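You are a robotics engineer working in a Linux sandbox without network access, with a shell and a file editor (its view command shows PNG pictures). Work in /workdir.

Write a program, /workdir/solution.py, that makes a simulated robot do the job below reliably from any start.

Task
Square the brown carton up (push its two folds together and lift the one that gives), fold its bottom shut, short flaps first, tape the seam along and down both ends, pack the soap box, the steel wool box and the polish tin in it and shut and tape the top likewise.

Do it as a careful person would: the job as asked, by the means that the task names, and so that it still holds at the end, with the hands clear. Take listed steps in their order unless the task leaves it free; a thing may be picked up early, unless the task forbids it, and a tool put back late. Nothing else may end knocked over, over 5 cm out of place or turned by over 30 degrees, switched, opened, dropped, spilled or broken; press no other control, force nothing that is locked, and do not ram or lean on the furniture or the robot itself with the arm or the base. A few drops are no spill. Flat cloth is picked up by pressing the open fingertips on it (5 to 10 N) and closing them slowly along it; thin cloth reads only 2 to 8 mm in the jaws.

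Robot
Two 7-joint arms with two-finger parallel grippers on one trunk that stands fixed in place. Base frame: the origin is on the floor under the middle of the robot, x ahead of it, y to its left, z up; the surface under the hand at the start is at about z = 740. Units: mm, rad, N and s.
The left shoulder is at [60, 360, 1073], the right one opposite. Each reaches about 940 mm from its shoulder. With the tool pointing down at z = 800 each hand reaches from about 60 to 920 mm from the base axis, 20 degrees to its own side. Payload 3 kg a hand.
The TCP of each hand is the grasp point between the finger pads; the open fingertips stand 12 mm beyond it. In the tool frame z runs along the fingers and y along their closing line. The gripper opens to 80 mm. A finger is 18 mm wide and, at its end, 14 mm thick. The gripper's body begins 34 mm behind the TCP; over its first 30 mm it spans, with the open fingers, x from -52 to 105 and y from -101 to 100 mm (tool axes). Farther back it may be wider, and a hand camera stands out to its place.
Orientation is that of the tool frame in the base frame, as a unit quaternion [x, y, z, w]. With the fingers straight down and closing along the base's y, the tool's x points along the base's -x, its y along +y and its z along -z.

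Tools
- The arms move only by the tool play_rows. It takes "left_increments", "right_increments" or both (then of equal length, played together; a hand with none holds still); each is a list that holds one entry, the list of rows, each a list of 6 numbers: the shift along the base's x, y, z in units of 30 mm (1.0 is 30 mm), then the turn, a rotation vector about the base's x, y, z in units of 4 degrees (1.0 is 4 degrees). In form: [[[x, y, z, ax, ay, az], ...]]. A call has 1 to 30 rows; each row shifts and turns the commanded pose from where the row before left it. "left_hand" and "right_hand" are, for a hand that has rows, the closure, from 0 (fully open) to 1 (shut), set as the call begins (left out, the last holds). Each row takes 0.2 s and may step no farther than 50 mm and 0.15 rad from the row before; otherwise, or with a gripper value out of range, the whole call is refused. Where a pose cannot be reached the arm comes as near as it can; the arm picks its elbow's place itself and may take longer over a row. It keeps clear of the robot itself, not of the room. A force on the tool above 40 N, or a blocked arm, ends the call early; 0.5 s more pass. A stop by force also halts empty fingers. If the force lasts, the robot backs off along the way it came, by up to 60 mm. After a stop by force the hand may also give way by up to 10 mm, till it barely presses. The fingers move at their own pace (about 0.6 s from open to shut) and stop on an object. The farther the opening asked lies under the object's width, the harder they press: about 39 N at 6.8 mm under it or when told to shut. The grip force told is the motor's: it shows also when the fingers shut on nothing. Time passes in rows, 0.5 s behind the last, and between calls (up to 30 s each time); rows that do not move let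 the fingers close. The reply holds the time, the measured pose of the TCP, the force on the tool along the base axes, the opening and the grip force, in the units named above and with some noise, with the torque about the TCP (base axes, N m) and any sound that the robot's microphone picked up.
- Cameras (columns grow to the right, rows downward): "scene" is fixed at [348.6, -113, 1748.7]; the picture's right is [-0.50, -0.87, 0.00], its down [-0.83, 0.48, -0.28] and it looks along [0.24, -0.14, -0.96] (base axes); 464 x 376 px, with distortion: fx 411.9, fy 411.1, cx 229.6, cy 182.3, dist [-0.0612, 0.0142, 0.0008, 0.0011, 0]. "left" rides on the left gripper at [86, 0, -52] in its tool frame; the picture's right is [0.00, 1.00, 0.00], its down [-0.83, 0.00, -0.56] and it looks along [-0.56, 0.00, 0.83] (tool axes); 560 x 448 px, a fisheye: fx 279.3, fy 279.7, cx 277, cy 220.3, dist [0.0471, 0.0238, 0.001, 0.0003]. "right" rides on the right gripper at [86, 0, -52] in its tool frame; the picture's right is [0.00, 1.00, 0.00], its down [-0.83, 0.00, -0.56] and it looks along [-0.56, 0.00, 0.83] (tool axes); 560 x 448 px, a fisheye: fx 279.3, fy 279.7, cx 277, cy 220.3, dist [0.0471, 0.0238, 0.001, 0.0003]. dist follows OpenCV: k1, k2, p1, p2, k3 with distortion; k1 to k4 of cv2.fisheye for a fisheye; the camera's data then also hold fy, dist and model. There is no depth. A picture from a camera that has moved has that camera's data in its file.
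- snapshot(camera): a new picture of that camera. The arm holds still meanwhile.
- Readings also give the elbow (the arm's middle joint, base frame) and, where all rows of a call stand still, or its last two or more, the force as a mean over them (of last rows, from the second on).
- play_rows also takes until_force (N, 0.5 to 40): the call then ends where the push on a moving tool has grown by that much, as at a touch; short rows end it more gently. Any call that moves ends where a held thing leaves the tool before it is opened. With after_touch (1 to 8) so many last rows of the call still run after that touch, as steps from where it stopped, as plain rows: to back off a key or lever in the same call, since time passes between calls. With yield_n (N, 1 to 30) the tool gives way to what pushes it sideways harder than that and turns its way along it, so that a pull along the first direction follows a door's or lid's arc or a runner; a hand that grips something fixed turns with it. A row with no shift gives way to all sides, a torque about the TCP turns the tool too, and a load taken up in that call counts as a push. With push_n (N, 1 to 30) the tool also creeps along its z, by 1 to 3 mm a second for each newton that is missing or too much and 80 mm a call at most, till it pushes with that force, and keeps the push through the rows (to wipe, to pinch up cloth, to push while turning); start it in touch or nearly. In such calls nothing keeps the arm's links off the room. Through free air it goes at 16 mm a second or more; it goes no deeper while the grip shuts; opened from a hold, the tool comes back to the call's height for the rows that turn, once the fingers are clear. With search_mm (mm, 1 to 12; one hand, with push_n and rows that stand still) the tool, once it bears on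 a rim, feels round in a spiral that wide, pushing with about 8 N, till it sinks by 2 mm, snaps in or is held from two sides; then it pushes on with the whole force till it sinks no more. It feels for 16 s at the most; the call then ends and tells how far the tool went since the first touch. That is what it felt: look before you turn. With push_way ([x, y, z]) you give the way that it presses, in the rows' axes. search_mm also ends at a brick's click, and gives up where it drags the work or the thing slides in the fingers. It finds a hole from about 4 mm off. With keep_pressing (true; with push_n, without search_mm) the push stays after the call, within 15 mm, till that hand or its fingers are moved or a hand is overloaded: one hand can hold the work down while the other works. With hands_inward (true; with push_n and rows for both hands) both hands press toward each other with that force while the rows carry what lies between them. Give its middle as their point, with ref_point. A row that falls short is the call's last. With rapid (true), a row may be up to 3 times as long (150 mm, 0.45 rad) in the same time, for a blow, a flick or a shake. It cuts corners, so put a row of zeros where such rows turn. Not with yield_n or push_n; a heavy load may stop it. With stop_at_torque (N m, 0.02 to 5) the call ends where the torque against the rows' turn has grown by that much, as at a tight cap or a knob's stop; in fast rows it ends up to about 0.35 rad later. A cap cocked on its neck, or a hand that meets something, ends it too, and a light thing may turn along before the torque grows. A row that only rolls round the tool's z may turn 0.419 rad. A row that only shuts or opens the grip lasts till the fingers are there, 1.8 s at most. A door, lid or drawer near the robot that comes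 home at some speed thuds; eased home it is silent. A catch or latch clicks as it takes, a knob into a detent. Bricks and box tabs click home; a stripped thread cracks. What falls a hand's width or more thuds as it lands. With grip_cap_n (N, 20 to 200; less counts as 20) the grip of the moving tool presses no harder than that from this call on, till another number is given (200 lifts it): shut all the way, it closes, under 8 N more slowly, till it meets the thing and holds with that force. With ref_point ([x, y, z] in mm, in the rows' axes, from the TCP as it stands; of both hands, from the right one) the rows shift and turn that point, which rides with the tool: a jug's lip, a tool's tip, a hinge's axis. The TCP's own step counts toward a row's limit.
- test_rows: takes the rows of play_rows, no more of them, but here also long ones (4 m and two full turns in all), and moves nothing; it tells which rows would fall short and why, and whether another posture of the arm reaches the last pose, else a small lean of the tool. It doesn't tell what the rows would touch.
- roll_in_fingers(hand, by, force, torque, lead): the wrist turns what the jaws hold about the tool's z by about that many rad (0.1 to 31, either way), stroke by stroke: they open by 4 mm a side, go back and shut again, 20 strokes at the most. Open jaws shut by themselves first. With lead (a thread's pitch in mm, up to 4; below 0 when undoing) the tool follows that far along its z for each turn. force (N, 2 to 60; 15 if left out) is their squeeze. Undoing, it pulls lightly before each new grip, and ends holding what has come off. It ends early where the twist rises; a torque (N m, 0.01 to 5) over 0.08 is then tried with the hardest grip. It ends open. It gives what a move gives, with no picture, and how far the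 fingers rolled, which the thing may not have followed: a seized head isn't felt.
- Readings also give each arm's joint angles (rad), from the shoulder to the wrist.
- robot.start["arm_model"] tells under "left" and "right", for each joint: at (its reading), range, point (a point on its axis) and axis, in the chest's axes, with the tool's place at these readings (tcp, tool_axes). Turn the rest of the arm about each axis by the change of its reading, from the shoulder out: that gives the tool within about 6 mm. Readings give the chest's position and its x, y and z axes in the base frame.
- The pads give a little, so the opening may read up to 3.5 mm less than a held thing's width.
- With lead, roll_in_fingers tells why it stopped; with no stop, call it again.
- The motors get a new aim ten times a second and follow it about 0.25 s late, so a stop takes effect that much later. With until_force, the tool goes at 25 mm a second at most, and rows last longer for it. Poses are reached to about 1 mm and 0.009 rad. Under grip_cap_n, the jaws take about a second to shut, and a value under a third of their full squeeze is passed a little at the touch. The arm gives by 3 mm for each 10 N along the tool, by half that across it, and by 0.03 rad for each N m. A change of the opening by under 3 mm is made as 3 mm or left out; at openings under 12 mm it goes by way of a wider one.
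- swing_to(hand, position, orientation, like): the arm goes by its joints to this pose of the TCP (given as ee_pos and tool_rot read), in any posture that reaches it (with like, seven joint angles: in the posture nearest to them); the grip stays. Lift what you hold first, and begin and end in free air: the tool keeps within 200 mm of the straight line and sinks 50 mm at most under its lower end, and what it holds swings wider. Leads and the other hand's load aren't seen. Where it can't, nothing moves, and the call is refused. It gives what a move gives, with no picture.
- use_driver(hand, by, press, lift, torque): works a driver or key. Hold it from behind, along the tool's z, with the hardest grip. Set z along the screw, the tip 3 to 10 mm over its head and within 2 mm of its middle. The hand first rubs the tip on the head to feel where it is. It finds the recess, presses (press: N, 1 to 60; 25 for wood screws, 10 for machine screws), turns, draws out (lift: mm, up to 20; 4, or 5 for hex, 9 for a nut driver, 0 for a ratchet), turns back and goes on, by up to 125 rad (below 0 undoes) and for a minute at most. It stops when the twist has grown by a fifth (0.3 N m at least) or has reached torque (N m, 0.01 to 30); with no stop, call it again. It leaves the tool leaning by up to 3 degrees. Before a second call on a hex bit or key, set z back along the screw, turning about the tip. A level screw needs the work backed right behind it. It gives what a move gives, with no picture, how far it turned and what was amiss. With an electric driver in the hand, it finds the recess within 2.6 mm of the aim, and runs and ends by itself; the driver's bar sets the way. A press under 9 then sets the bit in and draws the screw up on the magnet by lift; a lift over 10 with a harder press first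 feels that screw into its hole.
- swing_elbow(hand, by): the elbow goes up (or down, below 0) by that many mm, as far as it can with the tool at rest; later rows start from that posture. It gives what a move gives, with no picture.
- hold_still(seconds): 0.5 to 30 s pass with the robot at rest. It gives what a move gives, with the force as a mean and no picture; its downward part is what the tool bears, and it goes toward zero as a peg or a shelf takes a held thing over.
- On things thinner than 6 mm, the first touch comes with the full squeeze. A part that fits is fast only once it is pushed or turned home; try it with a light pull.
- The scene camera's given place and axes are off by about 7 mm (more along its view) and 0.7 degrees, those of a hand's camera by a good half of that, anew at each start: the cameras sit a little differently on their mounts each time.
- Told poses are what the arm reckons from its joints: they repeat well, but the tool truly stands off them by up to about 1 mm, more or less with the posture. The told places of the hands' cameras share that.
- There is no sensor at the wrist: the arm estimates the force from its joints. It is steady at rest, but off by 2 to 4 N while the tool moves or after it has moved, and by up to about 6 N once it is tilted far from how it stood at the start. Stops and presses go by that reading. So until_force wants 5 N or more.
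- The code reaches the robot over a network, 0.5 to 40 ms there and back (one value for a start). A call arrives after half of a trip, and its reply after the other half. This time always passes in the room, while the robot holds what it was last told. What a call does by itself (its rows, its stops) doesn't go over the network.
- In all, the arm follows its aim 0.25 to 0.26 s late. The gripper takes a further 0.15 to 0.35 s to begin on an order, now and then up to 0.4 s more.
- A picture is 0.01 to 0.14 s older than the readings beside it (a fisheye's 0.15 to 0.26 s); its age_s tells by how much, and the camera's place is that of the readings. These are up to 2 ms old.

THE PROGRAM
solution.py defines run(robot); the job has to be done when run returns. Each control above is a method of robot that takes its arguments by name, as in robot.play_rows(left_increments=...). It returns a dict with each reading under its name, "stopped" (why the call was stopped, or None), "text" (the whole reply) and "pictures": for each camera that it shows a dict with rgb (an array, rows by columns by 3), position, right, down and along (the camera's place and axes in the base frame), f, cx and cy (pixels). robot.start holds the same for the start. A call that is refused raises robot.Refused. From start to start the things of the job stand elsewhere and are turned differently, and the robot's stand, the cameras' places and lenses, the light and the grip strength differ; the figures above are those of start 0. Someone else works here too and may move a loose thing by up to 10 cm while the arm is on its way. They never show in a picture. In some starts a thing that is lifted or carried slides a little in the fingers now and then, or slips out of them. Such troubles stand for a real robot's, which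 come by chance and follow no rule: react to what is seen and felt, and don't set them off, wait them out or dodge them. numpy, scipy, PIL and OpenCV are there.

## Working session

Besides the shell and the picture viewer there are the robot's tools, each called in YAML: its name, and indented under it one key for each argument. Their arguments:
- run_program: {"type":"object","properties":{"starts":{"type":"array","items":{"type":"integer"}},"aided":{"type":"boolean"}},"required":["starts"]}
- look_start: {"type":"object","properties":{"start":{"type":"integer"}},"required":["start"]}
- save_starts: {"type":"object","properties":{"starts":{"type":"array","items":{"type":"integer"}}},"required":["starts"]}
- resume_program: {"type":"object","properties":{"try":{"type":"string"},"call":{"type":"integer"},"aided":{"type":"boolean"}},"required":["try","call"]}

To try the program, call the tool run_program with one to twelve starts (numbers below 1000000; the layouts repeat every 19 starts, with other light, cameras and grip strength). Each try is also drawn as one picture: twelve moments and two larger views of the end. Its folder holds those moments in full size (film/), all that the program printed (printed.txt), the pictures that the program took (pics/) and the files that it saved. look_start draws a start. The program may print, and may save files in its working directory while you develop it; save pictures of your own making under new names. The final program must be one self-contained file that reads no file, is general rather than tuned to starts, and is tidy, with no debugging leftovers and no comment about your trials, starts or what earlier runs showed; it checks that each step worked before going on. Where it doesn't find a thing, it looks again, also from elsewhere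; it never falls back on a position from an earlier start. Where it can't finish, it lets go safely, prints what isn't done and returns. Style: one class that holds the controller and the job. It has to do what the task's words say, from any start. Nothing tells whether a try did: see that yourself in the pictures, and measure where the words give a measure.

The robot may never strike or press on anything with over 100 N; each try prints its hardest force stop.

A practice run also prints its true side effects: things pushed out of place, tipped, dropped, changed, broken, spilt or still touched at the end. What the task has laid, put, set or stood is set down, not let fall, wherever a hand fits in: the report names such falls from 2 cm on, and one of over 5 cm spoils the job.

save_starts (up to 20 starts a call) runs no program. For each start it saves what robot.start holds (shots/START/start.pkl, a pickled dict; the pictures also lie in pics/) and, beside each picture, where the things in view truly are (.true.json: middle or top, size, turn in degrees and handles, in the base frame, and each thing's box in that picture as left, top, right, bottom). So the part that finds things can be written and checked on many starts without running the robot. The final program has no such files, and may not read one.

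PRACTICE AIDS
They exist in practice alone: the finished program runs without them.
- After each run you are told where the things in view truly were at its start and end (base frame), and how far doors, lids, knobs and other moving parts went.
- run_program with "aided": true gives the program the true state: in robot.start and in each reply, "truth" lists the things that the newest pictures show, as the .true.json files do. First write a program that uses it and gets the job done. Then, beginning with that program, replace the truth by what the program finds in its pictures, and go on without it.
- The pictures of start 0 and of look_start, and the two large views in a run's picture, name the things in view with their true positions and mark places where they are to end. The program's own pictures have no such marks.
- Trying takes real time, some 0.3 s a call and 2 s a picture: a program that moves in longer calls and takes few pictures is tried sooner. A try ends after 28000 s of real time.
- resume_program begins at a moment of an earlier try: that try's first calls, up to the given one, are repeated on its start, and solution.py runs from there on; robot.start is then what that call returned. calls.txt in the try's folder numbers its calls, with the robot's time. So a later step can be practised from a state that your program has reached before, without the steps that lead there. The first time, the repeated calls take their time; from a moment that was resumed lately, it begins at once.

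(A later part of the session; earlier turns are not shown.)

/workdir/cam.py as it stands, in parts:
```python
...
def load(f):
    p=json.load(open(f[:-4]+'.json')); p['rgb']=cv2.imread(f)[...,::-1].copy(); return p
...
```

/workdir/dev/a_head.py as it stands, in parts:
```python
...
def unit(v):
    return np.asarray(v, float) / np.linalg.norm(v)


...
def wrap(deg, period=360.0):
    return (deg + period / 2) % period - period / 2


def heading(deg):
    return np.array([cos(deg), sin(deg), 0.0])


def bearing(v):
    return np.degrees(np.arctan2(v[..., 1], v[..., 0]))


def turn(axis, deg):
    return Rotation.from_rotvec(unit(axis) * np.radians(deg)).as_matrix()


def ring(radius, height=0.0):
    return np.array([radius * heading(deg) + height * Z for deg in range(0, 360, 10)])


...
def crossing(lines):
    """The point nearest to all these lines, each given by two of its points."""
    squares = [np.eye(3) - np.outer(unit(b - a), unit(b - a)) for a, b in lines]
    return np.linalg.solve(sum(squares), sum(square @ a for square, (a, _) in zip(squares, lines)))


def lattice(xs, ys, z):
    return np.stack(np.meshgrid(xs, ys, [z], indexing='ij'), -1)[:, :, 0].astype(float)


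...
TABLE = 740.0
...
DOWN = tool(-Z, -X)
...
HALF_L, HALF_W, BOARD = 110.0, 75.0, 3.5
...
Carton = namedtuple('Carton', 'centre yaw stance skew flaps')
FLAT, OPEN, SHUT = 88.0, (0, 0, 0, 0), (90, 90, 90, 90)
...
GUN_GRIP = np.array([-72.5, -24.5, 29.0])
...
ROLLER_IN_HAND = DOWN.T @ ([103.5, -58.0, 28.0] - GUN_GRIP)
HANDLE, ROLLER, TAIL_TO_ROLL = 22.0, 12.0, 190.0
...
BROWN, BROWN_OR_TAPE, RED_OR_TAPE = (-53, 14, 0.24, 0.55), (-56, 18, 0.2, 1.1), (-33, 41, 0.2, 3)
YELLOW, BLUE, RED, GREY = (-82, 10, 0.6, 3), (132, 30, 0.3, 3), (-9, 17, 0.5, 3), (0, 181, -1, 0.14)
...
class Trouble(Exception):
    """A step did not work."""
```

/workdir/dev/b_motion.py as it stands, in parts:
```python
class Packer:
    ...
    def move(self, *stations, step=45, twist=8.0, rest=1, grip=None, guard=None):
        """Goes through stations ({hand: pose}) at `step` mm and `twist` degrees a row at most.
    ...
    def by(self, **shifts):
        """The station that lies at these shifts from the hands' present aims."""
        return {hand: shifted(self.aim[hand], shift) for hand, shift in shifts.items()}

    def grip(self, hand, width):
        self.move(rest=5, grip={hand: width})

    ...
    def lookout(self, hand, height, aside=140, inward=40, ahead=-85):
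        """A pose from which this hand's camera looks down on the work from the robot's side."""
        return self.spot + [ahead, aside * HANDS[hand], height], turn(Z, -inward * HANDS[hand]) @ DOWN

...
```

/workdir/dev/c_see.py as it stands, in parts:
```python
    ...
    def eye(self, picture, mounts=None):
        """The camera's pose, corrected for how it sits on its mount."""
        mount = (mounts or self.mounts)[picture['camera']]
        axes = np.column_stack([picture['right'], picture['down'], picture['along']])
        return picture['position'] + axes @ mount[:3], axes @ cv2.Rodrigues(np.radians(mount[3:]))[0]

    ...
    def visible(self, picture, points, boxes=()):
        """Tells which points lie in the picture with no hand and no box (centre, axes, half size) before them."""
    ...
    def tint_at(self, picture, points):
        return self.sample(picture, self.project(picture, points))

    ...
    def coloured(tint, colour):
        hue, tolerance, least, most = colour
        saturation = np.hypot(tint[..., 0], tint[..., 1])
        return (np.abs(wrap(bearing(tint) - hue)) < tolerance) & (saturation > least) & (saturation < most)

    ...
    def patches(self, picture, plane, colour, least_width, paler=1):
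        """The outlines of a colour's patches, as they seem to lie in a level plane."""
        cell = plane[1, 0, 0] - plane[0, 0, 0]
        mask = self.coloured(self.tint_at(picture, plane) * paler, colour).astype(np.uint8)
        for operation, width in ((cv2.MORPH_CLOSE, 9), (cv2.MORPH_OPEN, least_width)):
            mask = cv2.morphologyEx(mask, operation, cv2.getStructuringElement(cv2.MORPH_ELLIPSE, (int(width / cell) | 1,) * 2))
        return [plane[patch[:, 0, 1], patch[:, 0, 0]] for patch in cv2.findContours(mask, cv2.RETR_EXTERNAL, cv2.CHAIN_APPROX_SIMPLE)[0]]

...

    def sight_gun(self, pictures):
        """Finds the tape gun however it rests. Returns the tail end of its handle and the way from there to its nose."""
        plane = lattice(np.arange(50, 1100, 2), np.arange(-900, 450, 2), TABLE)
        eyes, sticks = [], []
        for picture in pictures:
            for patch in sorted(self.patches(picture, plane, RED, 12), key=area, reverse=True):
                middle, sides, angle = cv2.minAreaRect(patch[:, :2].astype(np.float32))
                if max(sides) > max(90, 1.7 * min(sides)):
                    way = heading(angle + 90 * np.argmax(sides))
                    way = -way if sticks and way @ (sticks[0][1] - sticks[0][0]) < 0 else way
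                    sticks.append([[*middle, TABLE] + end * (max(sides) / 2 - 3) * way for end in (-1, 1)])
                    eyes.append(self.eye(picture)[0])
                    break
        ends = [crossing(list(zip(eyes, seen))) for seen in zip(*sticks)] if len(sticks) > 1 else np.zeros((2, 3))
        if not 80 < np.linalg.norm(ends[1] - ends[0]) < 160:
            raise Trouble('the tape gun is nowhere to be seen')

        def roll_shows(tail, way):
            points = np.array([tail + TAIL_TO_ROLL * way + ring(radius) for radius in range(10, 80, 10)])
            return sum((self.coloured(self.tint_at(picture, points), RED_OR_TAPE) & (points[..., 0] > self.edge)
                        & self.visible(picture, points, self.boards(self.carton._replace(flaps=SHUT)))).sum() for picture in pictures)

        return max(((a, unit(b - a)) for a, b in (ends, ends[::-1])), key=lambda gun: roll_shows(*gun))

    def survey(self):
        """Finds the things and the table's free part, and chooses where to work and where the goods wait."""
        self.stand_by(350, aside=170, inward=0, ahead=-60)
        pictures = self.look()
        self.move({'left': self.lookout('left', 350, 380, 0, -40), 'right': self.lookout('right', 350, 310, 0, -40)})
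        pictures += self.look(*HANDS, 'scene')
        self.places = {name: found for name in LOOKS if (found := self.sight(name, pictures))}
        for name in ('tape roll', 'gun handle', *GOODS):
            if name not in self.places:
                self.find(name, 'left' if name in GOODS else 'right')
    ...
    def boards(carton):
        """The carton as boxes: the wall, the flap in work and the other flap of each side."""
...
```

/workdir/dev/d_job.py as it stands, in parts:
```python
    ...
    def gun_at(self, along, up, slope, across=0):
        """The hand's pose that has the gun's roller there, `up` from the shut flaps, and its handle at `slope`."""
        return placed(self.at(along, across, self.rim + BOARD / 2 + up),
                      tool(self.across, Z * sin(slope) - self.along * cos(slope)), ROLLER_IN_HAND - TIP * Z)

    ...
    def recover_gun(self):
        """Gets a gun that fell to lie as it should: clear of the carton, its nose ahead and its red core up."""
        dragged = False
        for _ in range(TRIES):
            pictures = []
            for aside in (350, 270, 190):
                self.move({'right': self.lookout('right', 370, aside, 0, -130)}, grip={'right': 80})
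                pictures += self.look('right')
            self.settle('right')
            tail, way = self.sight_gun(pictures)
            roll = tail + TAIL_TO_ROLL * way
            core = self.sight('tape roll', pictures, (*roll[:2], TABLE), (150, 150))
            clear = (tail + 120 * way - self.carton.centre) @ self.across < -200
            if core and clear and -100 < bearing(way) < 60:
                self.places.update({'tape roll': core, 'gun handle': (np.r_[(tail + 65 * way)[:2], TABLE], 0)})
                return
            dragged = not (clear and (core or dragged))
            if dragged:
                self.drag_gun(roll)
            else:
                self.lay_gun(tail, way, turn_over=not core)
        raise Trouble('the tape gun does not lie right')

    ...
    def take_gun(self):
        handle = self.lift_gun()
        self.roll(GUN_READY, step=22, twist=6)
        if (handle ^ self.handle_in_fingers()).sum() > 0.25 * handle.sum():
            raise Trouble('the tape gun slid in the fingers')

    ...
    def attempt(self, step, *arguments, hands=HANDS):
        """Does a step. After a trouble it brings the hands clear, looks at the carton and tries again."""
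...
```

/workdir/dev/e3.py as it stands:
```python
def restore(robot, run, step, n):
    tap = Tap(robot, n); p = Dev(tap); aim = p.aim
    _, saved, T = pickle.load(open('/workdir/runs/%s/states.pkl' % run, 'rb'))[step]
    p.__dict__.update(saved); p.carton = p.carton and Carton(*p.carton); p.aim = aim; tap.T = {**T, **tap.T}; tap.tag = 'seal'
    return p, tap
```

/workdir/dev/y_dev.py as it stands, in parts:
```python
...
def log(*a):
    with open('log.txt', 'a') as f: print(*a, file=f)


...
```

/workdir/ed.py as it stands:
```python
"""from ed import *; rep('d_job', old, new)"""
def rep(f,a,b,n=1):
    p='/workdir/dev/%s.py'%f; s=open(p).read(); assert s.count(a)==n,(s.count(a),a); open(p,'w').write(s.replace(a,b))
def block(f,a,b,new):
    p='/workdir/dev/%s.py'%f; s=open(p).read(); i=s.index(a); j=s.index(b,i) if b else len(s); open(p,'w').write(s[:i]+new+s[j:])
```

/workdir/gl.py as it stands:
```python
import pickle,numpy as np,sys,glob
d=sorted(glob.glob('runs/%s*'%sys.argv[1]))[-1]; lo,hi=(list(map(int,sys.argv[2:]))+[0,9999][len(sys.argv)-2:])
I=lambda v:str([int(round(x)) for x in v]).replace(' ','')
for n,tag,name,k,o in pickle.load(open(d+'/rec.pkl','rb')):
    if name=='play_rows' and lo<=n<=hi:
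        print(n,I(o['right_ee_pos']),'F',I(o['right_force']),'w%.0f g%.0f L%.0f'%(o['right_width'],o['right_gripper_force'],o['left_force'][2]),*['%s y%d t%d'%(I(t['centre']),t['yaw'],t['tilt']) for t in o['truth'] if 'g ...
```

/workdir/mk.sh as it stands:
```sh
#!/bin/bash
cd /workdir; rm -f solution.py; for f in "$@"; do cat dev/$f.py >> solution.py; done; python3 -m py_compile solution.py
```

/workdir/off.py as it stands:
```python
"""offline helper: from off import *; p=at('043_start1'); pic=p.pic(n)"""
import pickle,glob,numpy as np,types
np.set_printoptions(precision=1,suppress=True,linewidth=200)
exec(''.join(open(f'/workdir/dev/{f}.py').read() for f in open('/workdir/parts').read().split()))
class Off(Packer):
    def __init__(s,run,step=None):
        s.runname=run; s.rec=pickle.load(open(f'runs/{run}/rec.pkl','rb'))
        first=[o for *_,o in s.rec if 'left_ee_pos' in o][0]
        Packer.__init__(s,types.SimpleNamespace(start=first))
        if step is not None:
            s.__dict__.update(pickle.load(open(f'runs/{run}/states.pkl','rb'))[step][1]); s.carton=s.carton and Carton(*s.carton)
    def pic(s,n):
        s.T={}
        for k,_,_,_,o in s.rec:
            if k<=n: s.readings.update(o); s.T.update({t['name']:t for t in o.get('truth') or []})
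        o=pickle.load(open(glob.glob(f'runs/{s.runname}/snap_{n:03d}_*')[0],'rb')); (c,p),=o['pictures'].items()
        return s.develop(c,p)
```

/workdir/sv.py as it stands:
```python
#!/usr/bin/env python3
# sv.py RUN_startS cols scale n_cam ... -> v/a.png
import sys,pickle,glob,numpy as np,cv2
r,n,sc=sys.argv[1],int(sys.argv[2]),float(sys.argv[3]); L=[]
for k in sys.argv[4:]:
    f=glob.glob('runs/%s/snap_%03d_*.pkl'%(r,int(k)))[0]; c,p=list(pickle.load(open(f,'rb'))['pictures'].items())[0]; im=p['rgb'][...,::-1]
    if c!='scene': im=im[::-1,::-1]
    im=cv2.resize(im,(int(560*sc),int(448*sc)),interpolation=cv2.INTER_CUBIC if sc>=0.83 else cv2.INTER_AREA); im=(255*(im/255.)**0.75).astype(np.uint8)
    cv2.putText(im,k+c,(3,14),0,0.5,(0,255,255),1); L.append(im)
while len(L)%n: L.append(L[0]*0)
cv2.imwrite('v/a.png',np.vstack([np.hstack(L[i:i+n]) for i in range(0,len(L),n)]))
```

View /workdir/runs/052_start14/film.png

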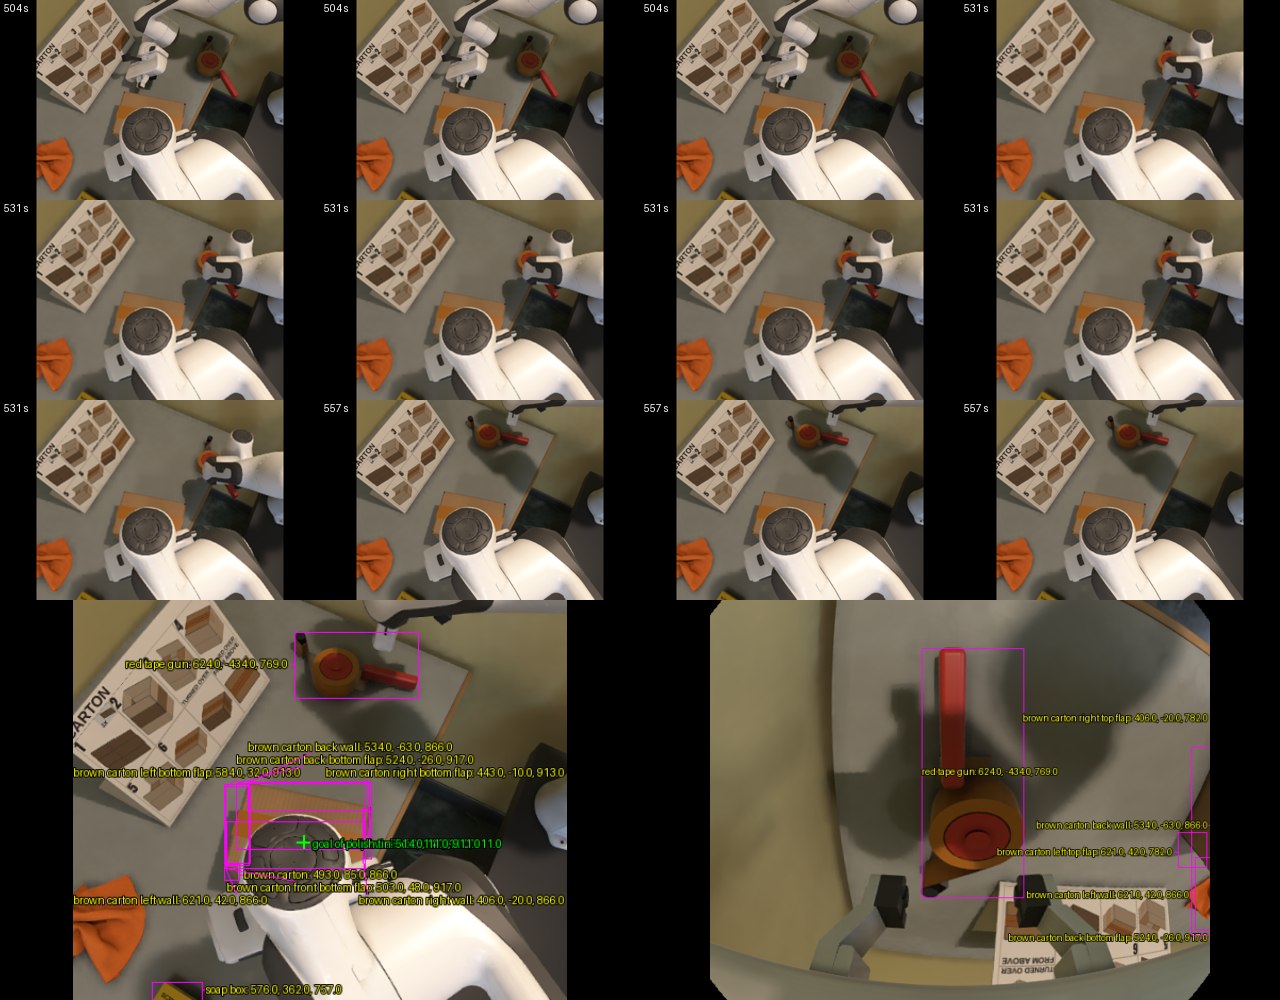

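```bash
cd /workdir && python3 - <<'E'
from off import *
rec=pickle.load(open('runs/050_start14/rec.pkl','rb'))
st=pickle.load(open('runs/045_start14/states.pkl','rb'))[7][1]
p=Off('050_start14'); p.__dict__.update(st); p.carton=Carton(*p.carton)
for n,_,name,k,o in rec:
    if n>=252 and 'right_ee_pos' in o:
        R=Rotation.from_quat(o['right_tool_rot']).as_matrix(); P=np.array(o['right_ee_pos'])
        r=P+R@ROLLER_IN_HAND-p.carton.centre
        print(n,'slope',np.degrees(np.arctan2(R[2,0],-R[:,0]@p.along)).round(1),'roller',r@p.along,r@p.across,r[2], 'roll z',(P+R@DOWN.T@(np.array([0,0,28])-GUN_GRIP))[2]-TABLE)
print(p.rim,p.edge,p.gun_home,p.places.keys())
E
```

```text
252 slope 30.0 roller 91.88400271692979 -330.6101764468088 70.4241845745496 roll z 121.98564987324119
253 slope 135.4 roller -83.7258876434719 -131.7923619577805 41.93075414701366 roll z 73.26437013090253
254 slope 153.3 roller -93.5325239030278 -125.86376253649836 61.920978881942915 roll z 56.60278929799972
177.0 378.0 (array([ 591.8, -457.3,  769. ]), array([[-1. , -0.2,  0. ],
       [-0.2,  1. ,  0. ],
       [ 0. ,  0. , -1. ]])) dict_keys(['flat carton', 'tape roll', 'gun handle', 'steel wool box', 'soap box', 'polish tin'])
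```

```bash
cd /workdir && cat > dev/e4.py <<'E'


def run(robot):
    p, tap = restore(robot, '045_start14', 7, 189)
    try:
        p.carton = p.carton._replace(flaps=SHUT)
        p.move({'left': p.lookout('left', 370, 310)})
        p.take_gun()
        floor = -p.rim - BOARD / 2 + ROLLER
        p.move({'right': p.gun_at(-60, floor + 60, 129, -125)}, step=15, twist=5)
        p.move({'right': p.gun_at(-60, floor + 25, 129, -125)}, step=8)
        with suppress(Trouble): p.move({'right': p.gun_at(-60, floor, 129, -125)}, step=3, guard=7)
        p.grip('right', 70); del p.held['right']
        p.move(p.by(right=-60 * p.across), p.by(right=-150 * p.across), p.by(right=-150 * p.across + 250 * Z), {'right': p.gun_at(0, 150, 60, -300)}, {'right': p.lookout('right', 370, 300, 0)}, step=20)
        p.attempt(p.stow_gun, hands=['right'])
    except Exception as e: log('FAILED', traceback.format_exc()[-300:])
    pickle.dump(tap.rec, open('rec.pkl', 'wb'))
E
./mk.sh $(cat parts) y_dev e3 e4
```

```text
(no output)
```

resume_program:
  try: "045_start14"
  call: 189
  aided: true

```text
start 14: the program ran to its end; ended at 503 s after 88 calls; force stops 1, the hardest at 40 N; side effects: none; picture: runs/053_start14/film.png
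truly, at the start (base frame, mm): brown carton middle [560.0, -55.0, 742.0], turned -90.0 degrees; soap box middle [726.0, 125.0, 757.0], turned 179.0 degrees; brown carton inside top [515.0, -55.0, 818.0], turned -90.0 degrees; steel wool box middle [590.0, 234.0, 760.0], turned -121.0 degrees; polish tin middle [598.0, 101.0, 756.0], turned -130.0 degrees; brown carton back top flap middle [649.0, -205.0, 751.0], turned to 0.0 degrees (shut 90.0, open 0.0); brown carton back wall middle [560.0, -205.0, 751.0], turned to 178.0 degrees (shut 90.0, open 0.0); brown carton back bottom flap middle [471.0, -205.0, 751.0], turned to 0.0 degrees (shut 90.0, open 0.0); brown carton front top flap middle [649.0, -55.0, 742.0], turned to 0.0 degrees (shut 90.0, open 0.0); brown carton left top flap middle [645.0, -20.0, 748.0], turned to 0.0 degrees (shut 90.0, open 0.0); brown carton left wall middle [560.0, -20.0, 748.0], turned to 2.0 degrees (shut 90.0, open 0.0); brown carton front bottom flap middle [471.0, -55.0, 742.0], turned to 0.0 degrees (shut 90.0, open 0.0); carton leaflet middle [889.0, -130.0, 873.0], turned -90.0 degrees; brown carton left bottom flap middle [475.0, -20.0, 748.0], turned to 0.0 degrees (shut 90.0, open 0.0); red tape gun middle [624.0, -436.0, 769.0], turned 10.0 degrees; orange cloth middle [813.0, 330.0, 766.0], its own corners [[887.0, 293.0, 743.0], [803.0, 378.0, 743.0], [715.0, 385.0, 743.0], [812.0, 206.0, 743.0]], 28% lying open
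truly, at the end (base frame, mm): brown carton middle [491.0, 87.0, 866.0], turned -163.0 degrees; soap box middle [576.0, 362.0, 757.0], turned 179.0 degrees; brown carton inside top [513.0, 13.0, 911.0], turned -163.0 degrees; steel wool box middle [459.0, 478.0, 760.0], turned -1.0 degrees; polish tin middle [452.0, 358.0, 756.0], turned -85.0 degrees; brown carton front bottom flap middle [502.0, 50.0, 917.0], turned to 90.3 degrees (shut 90.0, open 0.0); brown carton back bottom flap middle [524.0, -24.0, 917.0], turned to 90.2 degrees (shut 90.0, open 0.0); brown carton right bottom flap middle [443.0, -9.0, 913.0], turned to 90.1 degrees (shut 90.0, open 0.0); brown carton back wall middle [535.0, -61.0, 866.0], turned to 90.5 degrees (shut 90.0, open 0.0); brown carton right wall middle [406.0, -20.0, 866.0], turned to 89.5 degrees (shut 90.0, open 0.0); brown carton left bottom flap middle [583.0, 35.0, 913.0], turned to 90.0 degrees (shut 90.0, open 0.0); brown carton front top flap middle [491.0, 86.0, 778.0], turned to 0.5 degrees (shut 90.0, open 0.0); brown carton left wall middle [620.0, 46.0, 866.0], turned to 89.5 degrees (shut 90.0, open 0.0); brown carton back top flap middle [535.0, -60.0, 778.0], turned to 0.6 degrees (shut 90.0, open 0.0); brown carton right top flap middle [406.0, -20.0, 782.0], turned to 0.0 degrees (shut 90.0, open 0.0); red tape gun middle [663.0, -54.0, 789.0], turned -160.0 degrees
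truly, parts that move: brown carton back top flap turns from 90 (shut) to 0 (open) degrees: 0 at the start, 0 to 0.6 on the way, 0.6 at the end; brown carton back wall turns from 90 (shut) to 0 (open) degrees: 178 at the start, 90.5 to 178 on the way, 90.5 at the end; brown carton back bottom flap turns from 90 (shut) to 0 (open) degrees: 0 at the start, 0 to 90.2 on the way, 90.2 at the end; brown carton front top flap turns from 90 (shut) to 0 (open) degrees: 0 at the start, 0 to 0.5 on the way, 0.5 at the end; brown carton left top flap turns from 90 (shut) to 0 (open) degrees: 0 at the start, 0 to 0 on the way, -0 at the end; brown carton left wall turns from 90 (shut) to 0 (open) degrees: 2 at the start, 2 to 89.5 on the way, 89.5 at the end; brown carton front bottom flap turns from 90 (shut) to 0 (open) degrees: 0 at the start, 0 to 90.3 on the way, 90.3 at the end; brown carton left bottom flap turns from 90 (shut) to 0 (open) degrees: 0 at the start, 0 to 90 on the way, 90 at the end
```

```bash
cd /workdir && cut -c1-220 runs/053_start14/log.txt | grep -v "^seal"; python3 gl.py 053_start14 195 300 | head -50
```

```text
   found tape roll [ 658.4 -416.6] 165 err [-1.2  3.2] -0.0
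   found gun handle [ 542.3 -467.6] 12 err [1.5 1.9] 0.1
   handle 41260 changed 0.117 end row 368
   handle 44162 changed 0.111 end row 376
   gun [ 592.1 -111.1  980.9] [ 11.  19. -98.] true [614.0, -91.0, 827.0] [[661.0, -77.0, 908.0]] -163.0 90
   note: stopped in row 23 (right hand): the force on the tool passed its limit at 40 N (the readings are from after the stop); the commanded pose is now the measured one
TROUBLE stopped in row 23 (right hand): the force on the tool passed its limit at 40 N (the readings are from after the stop); the commanded pose is now the measured one
   gun [ 578.8 -116.9  986.9] [ 18.  22. -96.] true [610.0, -91.0, 827.0] [[658.0, -77.0, 908.0]] -164.0 90
   note: stopped in row 21 (right hand): the force on the tool changed by as much as was asked; the commanded pose now lies on the row's line, as far along as the tool got
TROUBLE the tape gun is nowhere to be seen
TROUBLE the tape gun is nowhere to be seen
TROUBLE the tape gun is nowhere to be seen
FAILED red tape gun', {}); log('   gun', r[0], (r[1] * 100).round(), 'true', t.get('centre'), t.get('handles'), t.get('yaw'), t.get('tilt')); return r
  File "solution.py", line 379, in sight_gun
    raise Trouble('the tape gun is nowhere to be seen')
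<run_path>.Trouble: the tape gun is nowhere to be seen

195 [593,-457,770] F [-1,-1,1] w46 g0 L0 [624,-435,769] y12 t0   
196 [593,-457,770] F [-2,0,2] w22 g43 L0 [623,-433,769] y13 t0   
198 [632,-448,900] F [0,1,-6] w22 g43 L0 [657,-425,881] y13 t30   
199 [538,-291,899] F [-2,1,-3] w22 g43 L-1 [562,-266,881] y16 t30   
200 [562,-121,1143] F [0,-4,4] w22 g43 L-0 [587,-114,1113] y15 t90   
202 [623,-87,929] F [0,-3,4] w22 g43 L1 [614,-90,890] y-163 t90   
203 [622,-87,894] F [-1,-3,5] w22 g43 L1 [614,-90,855] y-163 t89   
204 [623,-87,870] F [0,-3,6] w22 g43 L1 [614,-90,831] y-163 t90   
205 [623,-87,870] F [1,-3,8] w70 g0 L1 [614,-91,827] y-163 t90   
206 [566,-282,1215] F [1,-2,7] w70 g0 L1   
207 [429,-289,1112] F [-1,-1,1] w70 g0 L1 [614,-91,827] y-163 t90   
208 [384,-339,1111] F [0,1,1] w79 g0 L0 [614,-91,827] y-163 t90   
210 [383,-259,1112] F [-1,0,0] w79 g0 L-0 [614,-91,827] y-163 t90   
212 [383,-179,1112] F [-1,-1,0] w79 g0 L-0 [614,-91,827] y-163 t90   
215 [614,-90,930] F [0,-2,6] w10 g0 L-0 [611,-91,827] y-164 t90 d): the force on the tool passed  
217 [613,-90,930] F [0,-2,5] w0 g0 L-0 [611,-91,827] y-164 t90   
218 [613,-90,930] F [0,-2,4] w20 g0 L-0 [611,-91,827] y-164 t90   
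219 [614,-94,964] F [0,-2,2] w20 g0 L-0 [610,-91,827] y-164 t90   
220 [614,-94,1069] F [0,-3,3] w20 g0 L-1 [610,-91,827] y-164 t90   
221 [426,-301,1109] F [-1,1,1] w79 g0 L-2 [610,-91,827] y-164 t90   
223 [382,-340,1110] F [-1,-1,2] w79 g0 L1 [610,-91,827] y-164 t90   
225 [382,-260,1110] F [-1,0,1] w79 g0 L0 [610,-91,827] y-164 t90   
227 [382,-180,1110] F [0,-1,1] w79 g0 L0 [610,-91,827] y-164 t90   
230 [612,-90,915] F [-2,-1,4] w0 g34 L1 [632,-78,813] y-162 t90   
231 [612,-90,862] F [0,-2,6] w0 g33 L2 [663,-66,792] y-163 t90 d): the force on the tool change  
232 [612,-90,862] F [-2,-3,12] w0 g34 L2 [663,-66,792] y-163 t90   
233 [613,-327,860] F [1,0,4] w0 g33 L2 [663,-54,789] y-160 t90   
234 [568,-335,859] F [0,-2,3] w0 g34 L1 [663,-54,789] y-160 t90   
235 [427,-341,1110] F [-2,0,1] w0 g34 L2   
236 [382,-340,1110] F [0,0,2] w80 g0 L2   
238 [382,-260,1109] F [-2,-2,1] w80 g0 L2   
240 [383,-180,1110] F [0,0,-1] w80 g0 L1 [663,-54,789] y-160 t90   
244 [382,-180,1110] F [-2,0,0] w80 g0 L2 [663,-54,789] y-160 t90   
245 [382,-180,1110] F [-2,0,0] w80 g0 L2 [663,-54,789] y-160 t90   
246 [382,-180,1145] F [-1,1,1] w80 g0 L2   
247 [382,-180,1145] F [-1,1,1] w80 g0 L2   
248 [427,-300,1110] F [0,0,1] w80 g0 L0 [663,-54,789] y-160 t90   
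250 [382,-340,1110] F [-1,0,1] w80 g0 L-1   
252 [382,-261,1110] F [-1,1,1] w80 g0 L-1   
254 [382,-180,1110] F [-1,0,2] w80 g0 L-1 [663,-54,789] y-160 t90   
258 [382,-180,1110] F [-1,-1,1] w80 g0 L-1 [663,-54,789] y-160 t90   
259 [382,-180,1110] F [-1,-1,1] w80 g0 L-1 [663,-54,789] y-160 t90   
260 [382,-180,1145] F [0,-1,0] w80 g0 L-1   
261 [382,-180,1145] F [0,-1,0] w80 g0 L-1   
262 [427,-301,1110] F [0,0,1] w80 g0 L-1 [663,-54,789] y-160 t90   
264 [382,-340,1110] F [0,-1,1] w80 g0 L-1   
266 [382,-260,1110] F [-2,-1,1] w80 g0 L-1   
268 [382,-180,1110] F [-2,-1,0] w80 g0 L0 [663,-54,789] y-160 t90   
272 [382,-180,1110] F [-1,0,2] w80 g0 L1 [663,-54,789] y-160 t90   
273 [382,-180,1110] F [-1,0,2] w80 g0 L1 [663,-54,789] y-160 t90   
```

```bash
cd /workdir && cat ls.py; grep -l "" runs/04[2-5]_*/log.txt runs/03[6-8]*/log.txt | while read f; do grep -H "TROUBLE" $f | cut -c1-150; done
```

```text
import pickle,glob,numpy as np,sys
np.set_printoptions(precision=0,suppress=True,linewidth=200)
for f in sorted(glob.glob('runs/%s*/rec.pkl'%sys.argv[1])):
    rec=pickle.load(open(f,'rb')); s=''; H={}; G=0
    for n,tag,name,k,o in rec:
        if 'left_ee_pos' not in o: continue
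        for h in('left','right'):
            hold=o[h+'_gripper_force']>10 and o[h+'_width']>15 and k.get(h+'_hand')==1.0
            if hold and h not in H and o[h+'_ee_pos'][2]<800: H[h]=(o['t'],np.array(o[h+'_ee_pos'])); s+='g' if h=='left' else 'G'; G=o[h+'_gripper_force']
            elif h in H and 'left the tool' in str(o['stopped']) and h in o['stopped']:
                s+='[LOST@%d +%.1f %s]'%(n,o['t']-H[h][0],o[h+'_ee_pos']-H[h][1]); del H[h]
            elif h in H and o[h+'_gripper_force']<5: del H[h]
    if s: print(f[5:-8],'%.0fN'%G,s)
runs/042_start1/log.txt:TROUBLE stopped in row 7 (left hand): the held thing left the tool; the commanded pose is now the measured one
runs/042_start1/log.txt:TROUBLE the soap box is not seen from close by
runs/042_start1/log.txt:TROUBLE the soap box is not seen from close by
runs/042_start30/log.txt:TROUBLE a long flap did not go down
runs/042_start30/log.txt:TROUBLE the tape has a gap
runs/042_start30/log.txt:TROUBLE stopped in row 12 (left hand): the force on the tool changed by as much as was asked; the commanded pose now lies on 
runs/042_start37/log.txt:TROUBLE stopped in row 6 (left hand): the force on the tool passed its limit at 43 N (the readings are from after the stop); 
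runs/042_start37/log.txt:TROUBLE a long flap did not go down
runs/042_start37/log.txt:TROUBLE a pose was out of reach
runs/042_start37/log.txt:TROUBLE a pose was out of reach
runs/042_start37/log.txt:TROUBLE a pose was out of reach
runs/042_start5/log.txt:TROUBLE stopped in row 4 (left hand): the held thing left the tool; the commanded pose is now the measured one
runs/042_start5/log.txt:TROUBLE stopped in row 15 (right hand): the force on the tool passed its limit at 40 N (the readings are from after the stop);
runs/042_start5/log.txt:TROUBLE a long flap did not go down
runs/042_start5/log.txt:TROUBLE a long flap did not go down
runs/043_start1/log.txt:TROUBLE None
runs/044_start1/log.txt:TROUBLE stopped in row 8 (left hand): the held thing left the tool; the commanded pose is now the measured one
runs/044_start1/log.txt:TROUBLE stopped in row 4 (left hand): the held thing left the tool; the commanded pose is now the measured one
runs/044_start1/log.txt:TROUBLE the soap box is not in the fingers
runs/044_start1/log.txt:TROUBLE stopped in row 13 (left hand): the held thing left the tool; the commanded pose is now the measured one
runs/044_start10/log.txt:TROUBLE stopped in row 4 (left hand): the held thing left the tool; the commanded pose is now the measured one
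runs/044_start10/log.txt:TROUBLE stopped in row 5 (right hand): the held thing left the tool; the commanded pose is now the measured one
runs/044_start10/log.txt:TROUBLE the tape roll is nowhere to be seen
runs/044_start10/log.txt:TROUBLE the tape roll is nowhere to be seen
runs/044_start10/log.txt:TROUBLE the tape roll is nowhere to be seen
runs/044_start10/log.txt:TROUBLE the tape roll is nowhere to be seen
runs/044_start10/log.txt:TROUBLE the tape roll is nowhere to be seen
runs/044_start10/log.txt:TROUBLE the tape roll is nowhere to be seen
runs/044_start10/log.txt:TROUBLE the tape roll is nowhere to be seen
runs/044_start10/log.txt:TROUBLE the tape roll is nowhere to be seen
runs/044_start10/log.txt:TROUBLE the tape roll is nowhere to be seen
runs/044_start10/log.txt:TROUBLE the tape roll is nowhere to be seen
runs/044_start10/log.txt:TROUBLE the tape roll is nowhere to be seen
runs/044_start5/log.txt:TROUBLE stopped in row 9 (right hand): the held thing left the tool; the commanded pose is now the measured one
runs/045_start13/log.txt:TROUBLE stopped in row 5 (left hand): the held thing left the tool; the commanded pose is now the measured one
runs/045_start13/log.txt:TROUBLE stopped in row 8 (left hand): the held thing left the tool; the commanded pose is now the measured one
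runs/045_start13/log.txt:TROUBLE stopped in row 8 (left hand): the held thing left the tool; the commanded pose is now the measured one
runs/045_start13/log.txt:TROUBLE stopped in row 4 (left hand): the held thing left the tool; the commanded pose is now the measured one
runs/045_start16/log.txt:TROUBLE stopped in row 2 (left hand): the force on the tool passed its limit at 40 N (the readings are from after the stop); 
runs/045_start6/log.txt:TROUBLE stopped in row 13 (right hand): the held thing left the tool; the commanded pose is now the measured one
runs/045_start6/log.txt:TROUBLE stopped in row 20 (right hand): the held thing left the tool; the commanded pose is now the measured one
runs/045_start6/log.txt:TROUBLE the tape roll is nowhere to be seen
runs/045_start6/log.txt:TROUBLE the tape roll is nowhere to be seen
runs/045_start6/log.txt:TROUBLE the tape roll is nowhere to be seen
runs/045_start6/log.txt:TROUBLE a long flap did not go down
runs/045_start6/log.txt:TROUBLE a long flap did not go down
runs/045_start8/log.txt:TROUBLE stopped in row 3 (left hand): the held thing left the tool; the commanded pose is now the measured one
runs/045_start8/log.txt:TROUBLE stopped in row 4 (left hand): the held thing left the tool; the commanded pose is now the measured one
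runs/036_start18/log.txt:TROUBLE the tape has a gap
runs/036_start18/log.txt:TROUBLE the tape has a gap
runs/037_start22/log.txt:TROUBLE the tape has a gap
runs/037_start22/log.txt:TROUBLE the tape has a gap
runs/037_start26/log.txt:TROUBLE the soap box is not in its place in the carton
runs/037_start26/log.txt:TROUBLE stopped in row 7 (left hand): the force on the tool changed by as much as was asked; the commanded pose now lies on t
runs/037_start26/log.txt:TROUBLE the steel wool box is not in its place in the carton
runs/037_start30/log.txt:TROUBLE stopped in row 7 (left hand): the force on the tool changed by as much as was asked; the commanded pose now lies on t
runs/037_start30/log.txt:TROUBLE the steel wool box is not in its place in the carton
runs/037_start37/log.txt:TROUBLE the tape gun slid in the fingers
runs/037_start37/log.txt:TROUBLE the tape gun slid in the fingers
runs/037_start37/log.txt:TROUBLE the tape gun slid in the fingers
runs/037_start37/log.txt:TROUBLE a pose was out of reach
runs/038_start26/log.txt:TROUBLE stopped in row 14 (left hand): the force on the tool changed by as much as was asked; the commanded pose now lies on 
runs/038_start26/log.txt:TROUBLE stopped in row 7 (left hand): the force on the tool changed by as much as was asked; the commanded pose now lies on t
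runs/038_start26/log.txt:TROUBLE stopped in row 7 (left hand): the force on the tool changed by as much as was asked; the commanded pose now lies on t
runs/038_start3/log.txt:TROUBLE stopped in row 9 (left hand): the held thing left the tool; the commanded pose is now the measured one
runs/038_start3/log.txt:TROUBLE stopped in row 5 (left hand): the held thing left the tool; the commanded pose is now the measured one
runs/038_start30/log.txt:TROUBLE stopped in row 4 (left hand): the held thing left the tool; the commanded pose is now the measured one
runs/038_start30/log.txt:TROUBLE stopped in row 7 (left hand): the force on the tool changed by as much as was asked; the commanded pose now lies on t
runs/038_start30/log.txt:TROUBLE stopped in row 7 (left hand): the force on the tool changed by as much as was asked; the commanded pose now lies on t
runs/038_start37/log.txt:TROUBLE the steel wool box is not in the fingers
runs/038_start37/log.txt:TROUBLE the tape has a gap
runs/038_start37/log.txt:TROUBLE the tape has a gap
```

```bash
cd /workdir && ./sv.py 053_start14 3 0.8 209 211 213 237 239 241
```

```text
(no output)
```

View /workdir/v/a.png

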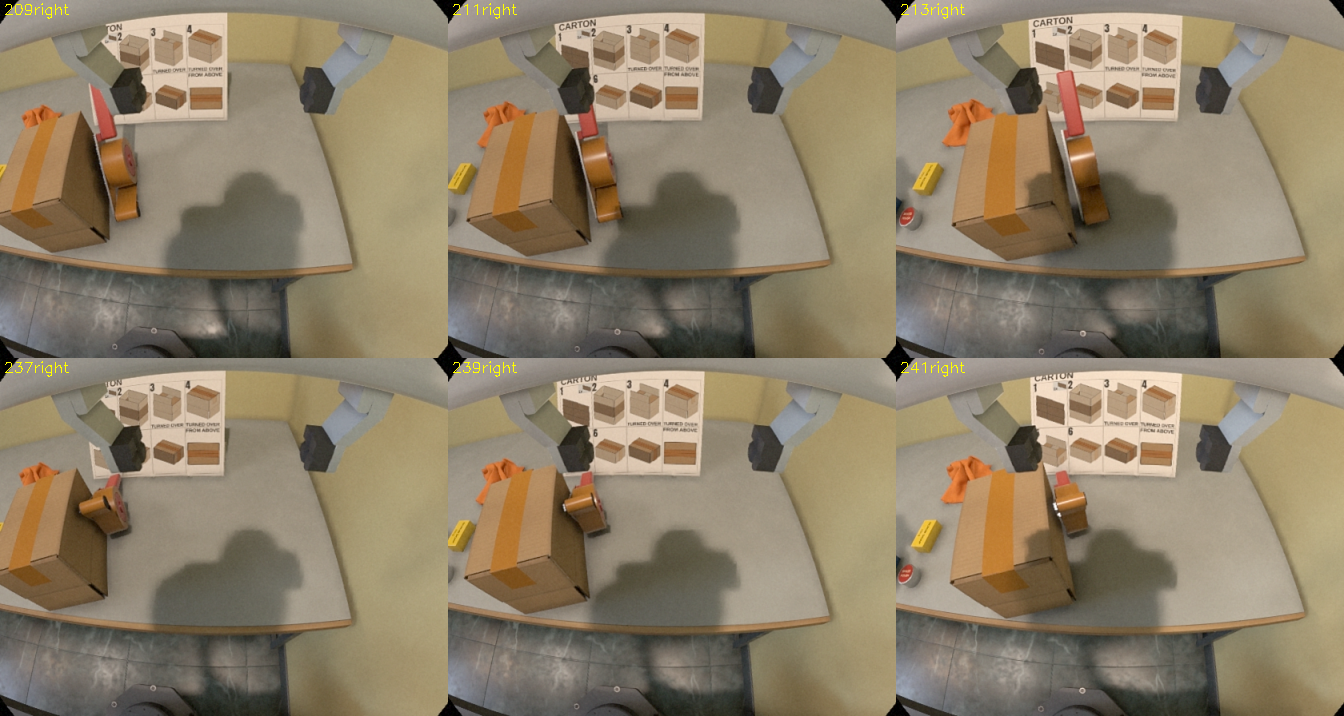

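```bash
cd /workdir && python3 - <<'E'
from ed import *
block('c_see',"    def sight_gun(","    def survey(",'''    def sight_gun(self, pictures):
        """Finds the tape gun however it rests. Returns the tail end of its handle and the way from there to its roll."""
        plane = lattice(np.arange(50, 1100, 2), np.arange(-900, 450, 2), TABLE)
        sticks, guns = [[] for _ in pictures], []
        for picture, found in zip(pictures, sticks):
            for patch in self.patches(picture, plane, RED, 12):
                middle, sides, angle = cv2.minAreaRect(patch[:, :2].astype(np.float32))
                if max(sides) > max(90, 1.7 * min(sides)):
                    half = (max(sides) / 2 - 3) * heading(angle + 90 * np.argmax(sides))
                    rays = [(self.eye(picture)[0], [*middle, TABLE] + end * half) for end in (-1, 1)]
                    found += [rays, rays[::-1]]
        for two_views in itertools.combinations(sticks, 2):
            for pair in itertools.product(*two_views):
                tail, neck = (crossing(rays) for rays in zip(*pair))
                if 90 < np.linalg.norm(neck - tail) < 160:
                    middle = (tail + neck) / 2
                    rise = np.clip(unit(neck - tail)[2], *(TABLE + np.array([29, 56]) - middle[2]) / (TAIL_TO_ROLL - 65))
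                    way = unit(heading(bearing(neck - tail)) * max(1 - rise ** 2, 0.1) ** 0.5 + rise * Z)
                    guns.append((middle - 65 * way, way, np.linspace(tail, neck, 12)[None]))
        if not guns:
            raise Trouble('the tape gun is nowhere to be seen')

        def shows(points, colour):
            return np.mean([self.coloured(self.tint_at(picture, points), colour)
                            & self.visible(picture, points, self.boards(self.carton._replace(flaps=SHUT))) for picture in pictures])

        def likeness(tail, way, handle):
            roll = np.array([tail + TAIL_TO_ROLL * way + ring(radius) for radius in range(10, 70, 10)])
            return shows(handle, RED) + shows(roll, RED_OR_TAPE) * np.mean(roll[..., 0] > self.edge)

        return max(guns, key=lambda gun: likeness(*gun))[:2]

''')
rep('d_job',"""            for aside in (350, 270, 190):
                self.move({'right': self.lookout('right', 370, aside, 0, -130)}, grip={'right': 80})
""","""            for ahead, aside, lean in ((150, 350, 0), (150, 180, 0), (-50, 180, 20), (-50, 350, 20)):
                self.move({'right': (self.spot + [ahead, -aside, 370], turn(Y, lean) @ DOWN)}, grip={'right': 80})
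""")
E
cat > tg.py <<'E'
from off import *
import os,re
for run,st in (('047_start6','045_start6'),('048_start6','045_start6'),('049_start6','045_start6'),('050_start14','045_start14'),('051_start14','045_start14'),('053_start14','045_start14')):
    if not os.path.exists(f'runs/{run}/rec.pkl'): continue
    p=Off(run); S=pickle.load(open(f'runs/{st}/states.pkl','rb')); p.__dict__.update(S[7 if '14' in st else 13][1]); p.carton=Carton(*p.carton)
    if p.edge is None: p.edge=378
    snaps=[n for n,_,name,k,o in p.rec if name=='snapshot' and k['camera']=='right']
    for n in snaps:
        if n+2 in snaps and n+4 in snaps and n-2 not in snaps:
            pics=[p.pic(n+i) for i in (0,2,4)]; t=p.T['red tape gun']
            try:
                tail,way=p.sight_gun(pics); print(run,n,'handle err',tail+65*way-t['handles'][0],'yaw err %.0f'%wrap(bearing(way)-t['yaw']),'roll',tail+190*way,'true',t['centre'],t['yaw'],t['tilt'])
            except Trouble as e: print(run,n,e,t['centre'],t['tilt'])
E
python3 tg.py
```

```text
047_start6 395 handle err [ 7.5  3.7 -0.6] yaw err 4 roll [ 580.4 -330.6  780.9] true [541.0, -335.0, 769.0] 19.0 0
048_start6 395 handle err [ 8.4  0.  -5.4] yaw err 1 roll [ 495.4 -414.3  769. ] true [453.0, -404.0, 769.0] 9.0 0
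049_start6 417 handle err [10.6  2.6 -3.8] yaw err 0 roll [ 667.7 -392.8  769. ] true [623.0, -386.0, 769.0] 12.0 0
050_start14 191 handle err [12.4  4.5 -8.2] yaw err -0 roll [ 670.6 -441.5  769. ] true [624.0, -435.0, 769.0] 12.0 0
050_start14 208 handle err [3.1 1.6 0.6] yaw err 1 roll [ 556.7 -324.7  772.2] true [523.0, -345.0, 767.0] 0.0 176
050_start14 220 handle err [ 3.   1.2 -0.2] yaw err -0 roll [ 559.8 -328.   769. ] true [525.0, -346.0, 767.0] 0.0 176
050_start14 238 handle err [9.9 1.3 0.2] yaw err -0 roll [ 565.9 -331.2  769. ] true [524.0, -316.0, 769.0] 2.0 0
051_start14 259 handle err [ 13.4 -10.9 -22.2] yaw err 2 roll [ 416.8 -393.4  796. ] true [394.0, -360.0, 769.0] -37.0 0
051_start14 274 handle err [ 5.4 -1.5  4. ] yaw err 0 roll [ 414.2 -393.7  777. ] true [394.0, -360.0, 769.0] -37.0 0
051_start14 289 handle err [  8.7  -9.1 -19.1] yaw err 4 roll [ 415.4 -389.1  796. ] true [394.0, -360.0, 769.0] -37.0 0
051_start14 304 handle err [  8.8  -9.2 -19.1] yaw err 4 roll [ 415.5 -389.3  796. ] true [394.0, -360.0, 769.0] -37.0 0
053_start14 209 handle err [-13.5  -0.9  -2.6] yaw err -2 roll [589.1 -93.6 796. ] true [614.0, -91.0, 827.0] -163.0 90
053_start14 224 handle err [-12.3  -0.9  -2. ] yaw err -1 roll [588.2 -92.8 796. ] true [610.0, -91.0, 827.0] -164.0 90
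053_start14 237 the tape gun is nowhere to be seen [663.0, -54.0, 789.0] 90
053_start14 251 the tape gun is nowhere to be seen [663.0, -54.0, 789.0] 90
053_start14 265 the tape gun is nowhere to be seen [663.0, -54.0, 789.0] 90
```

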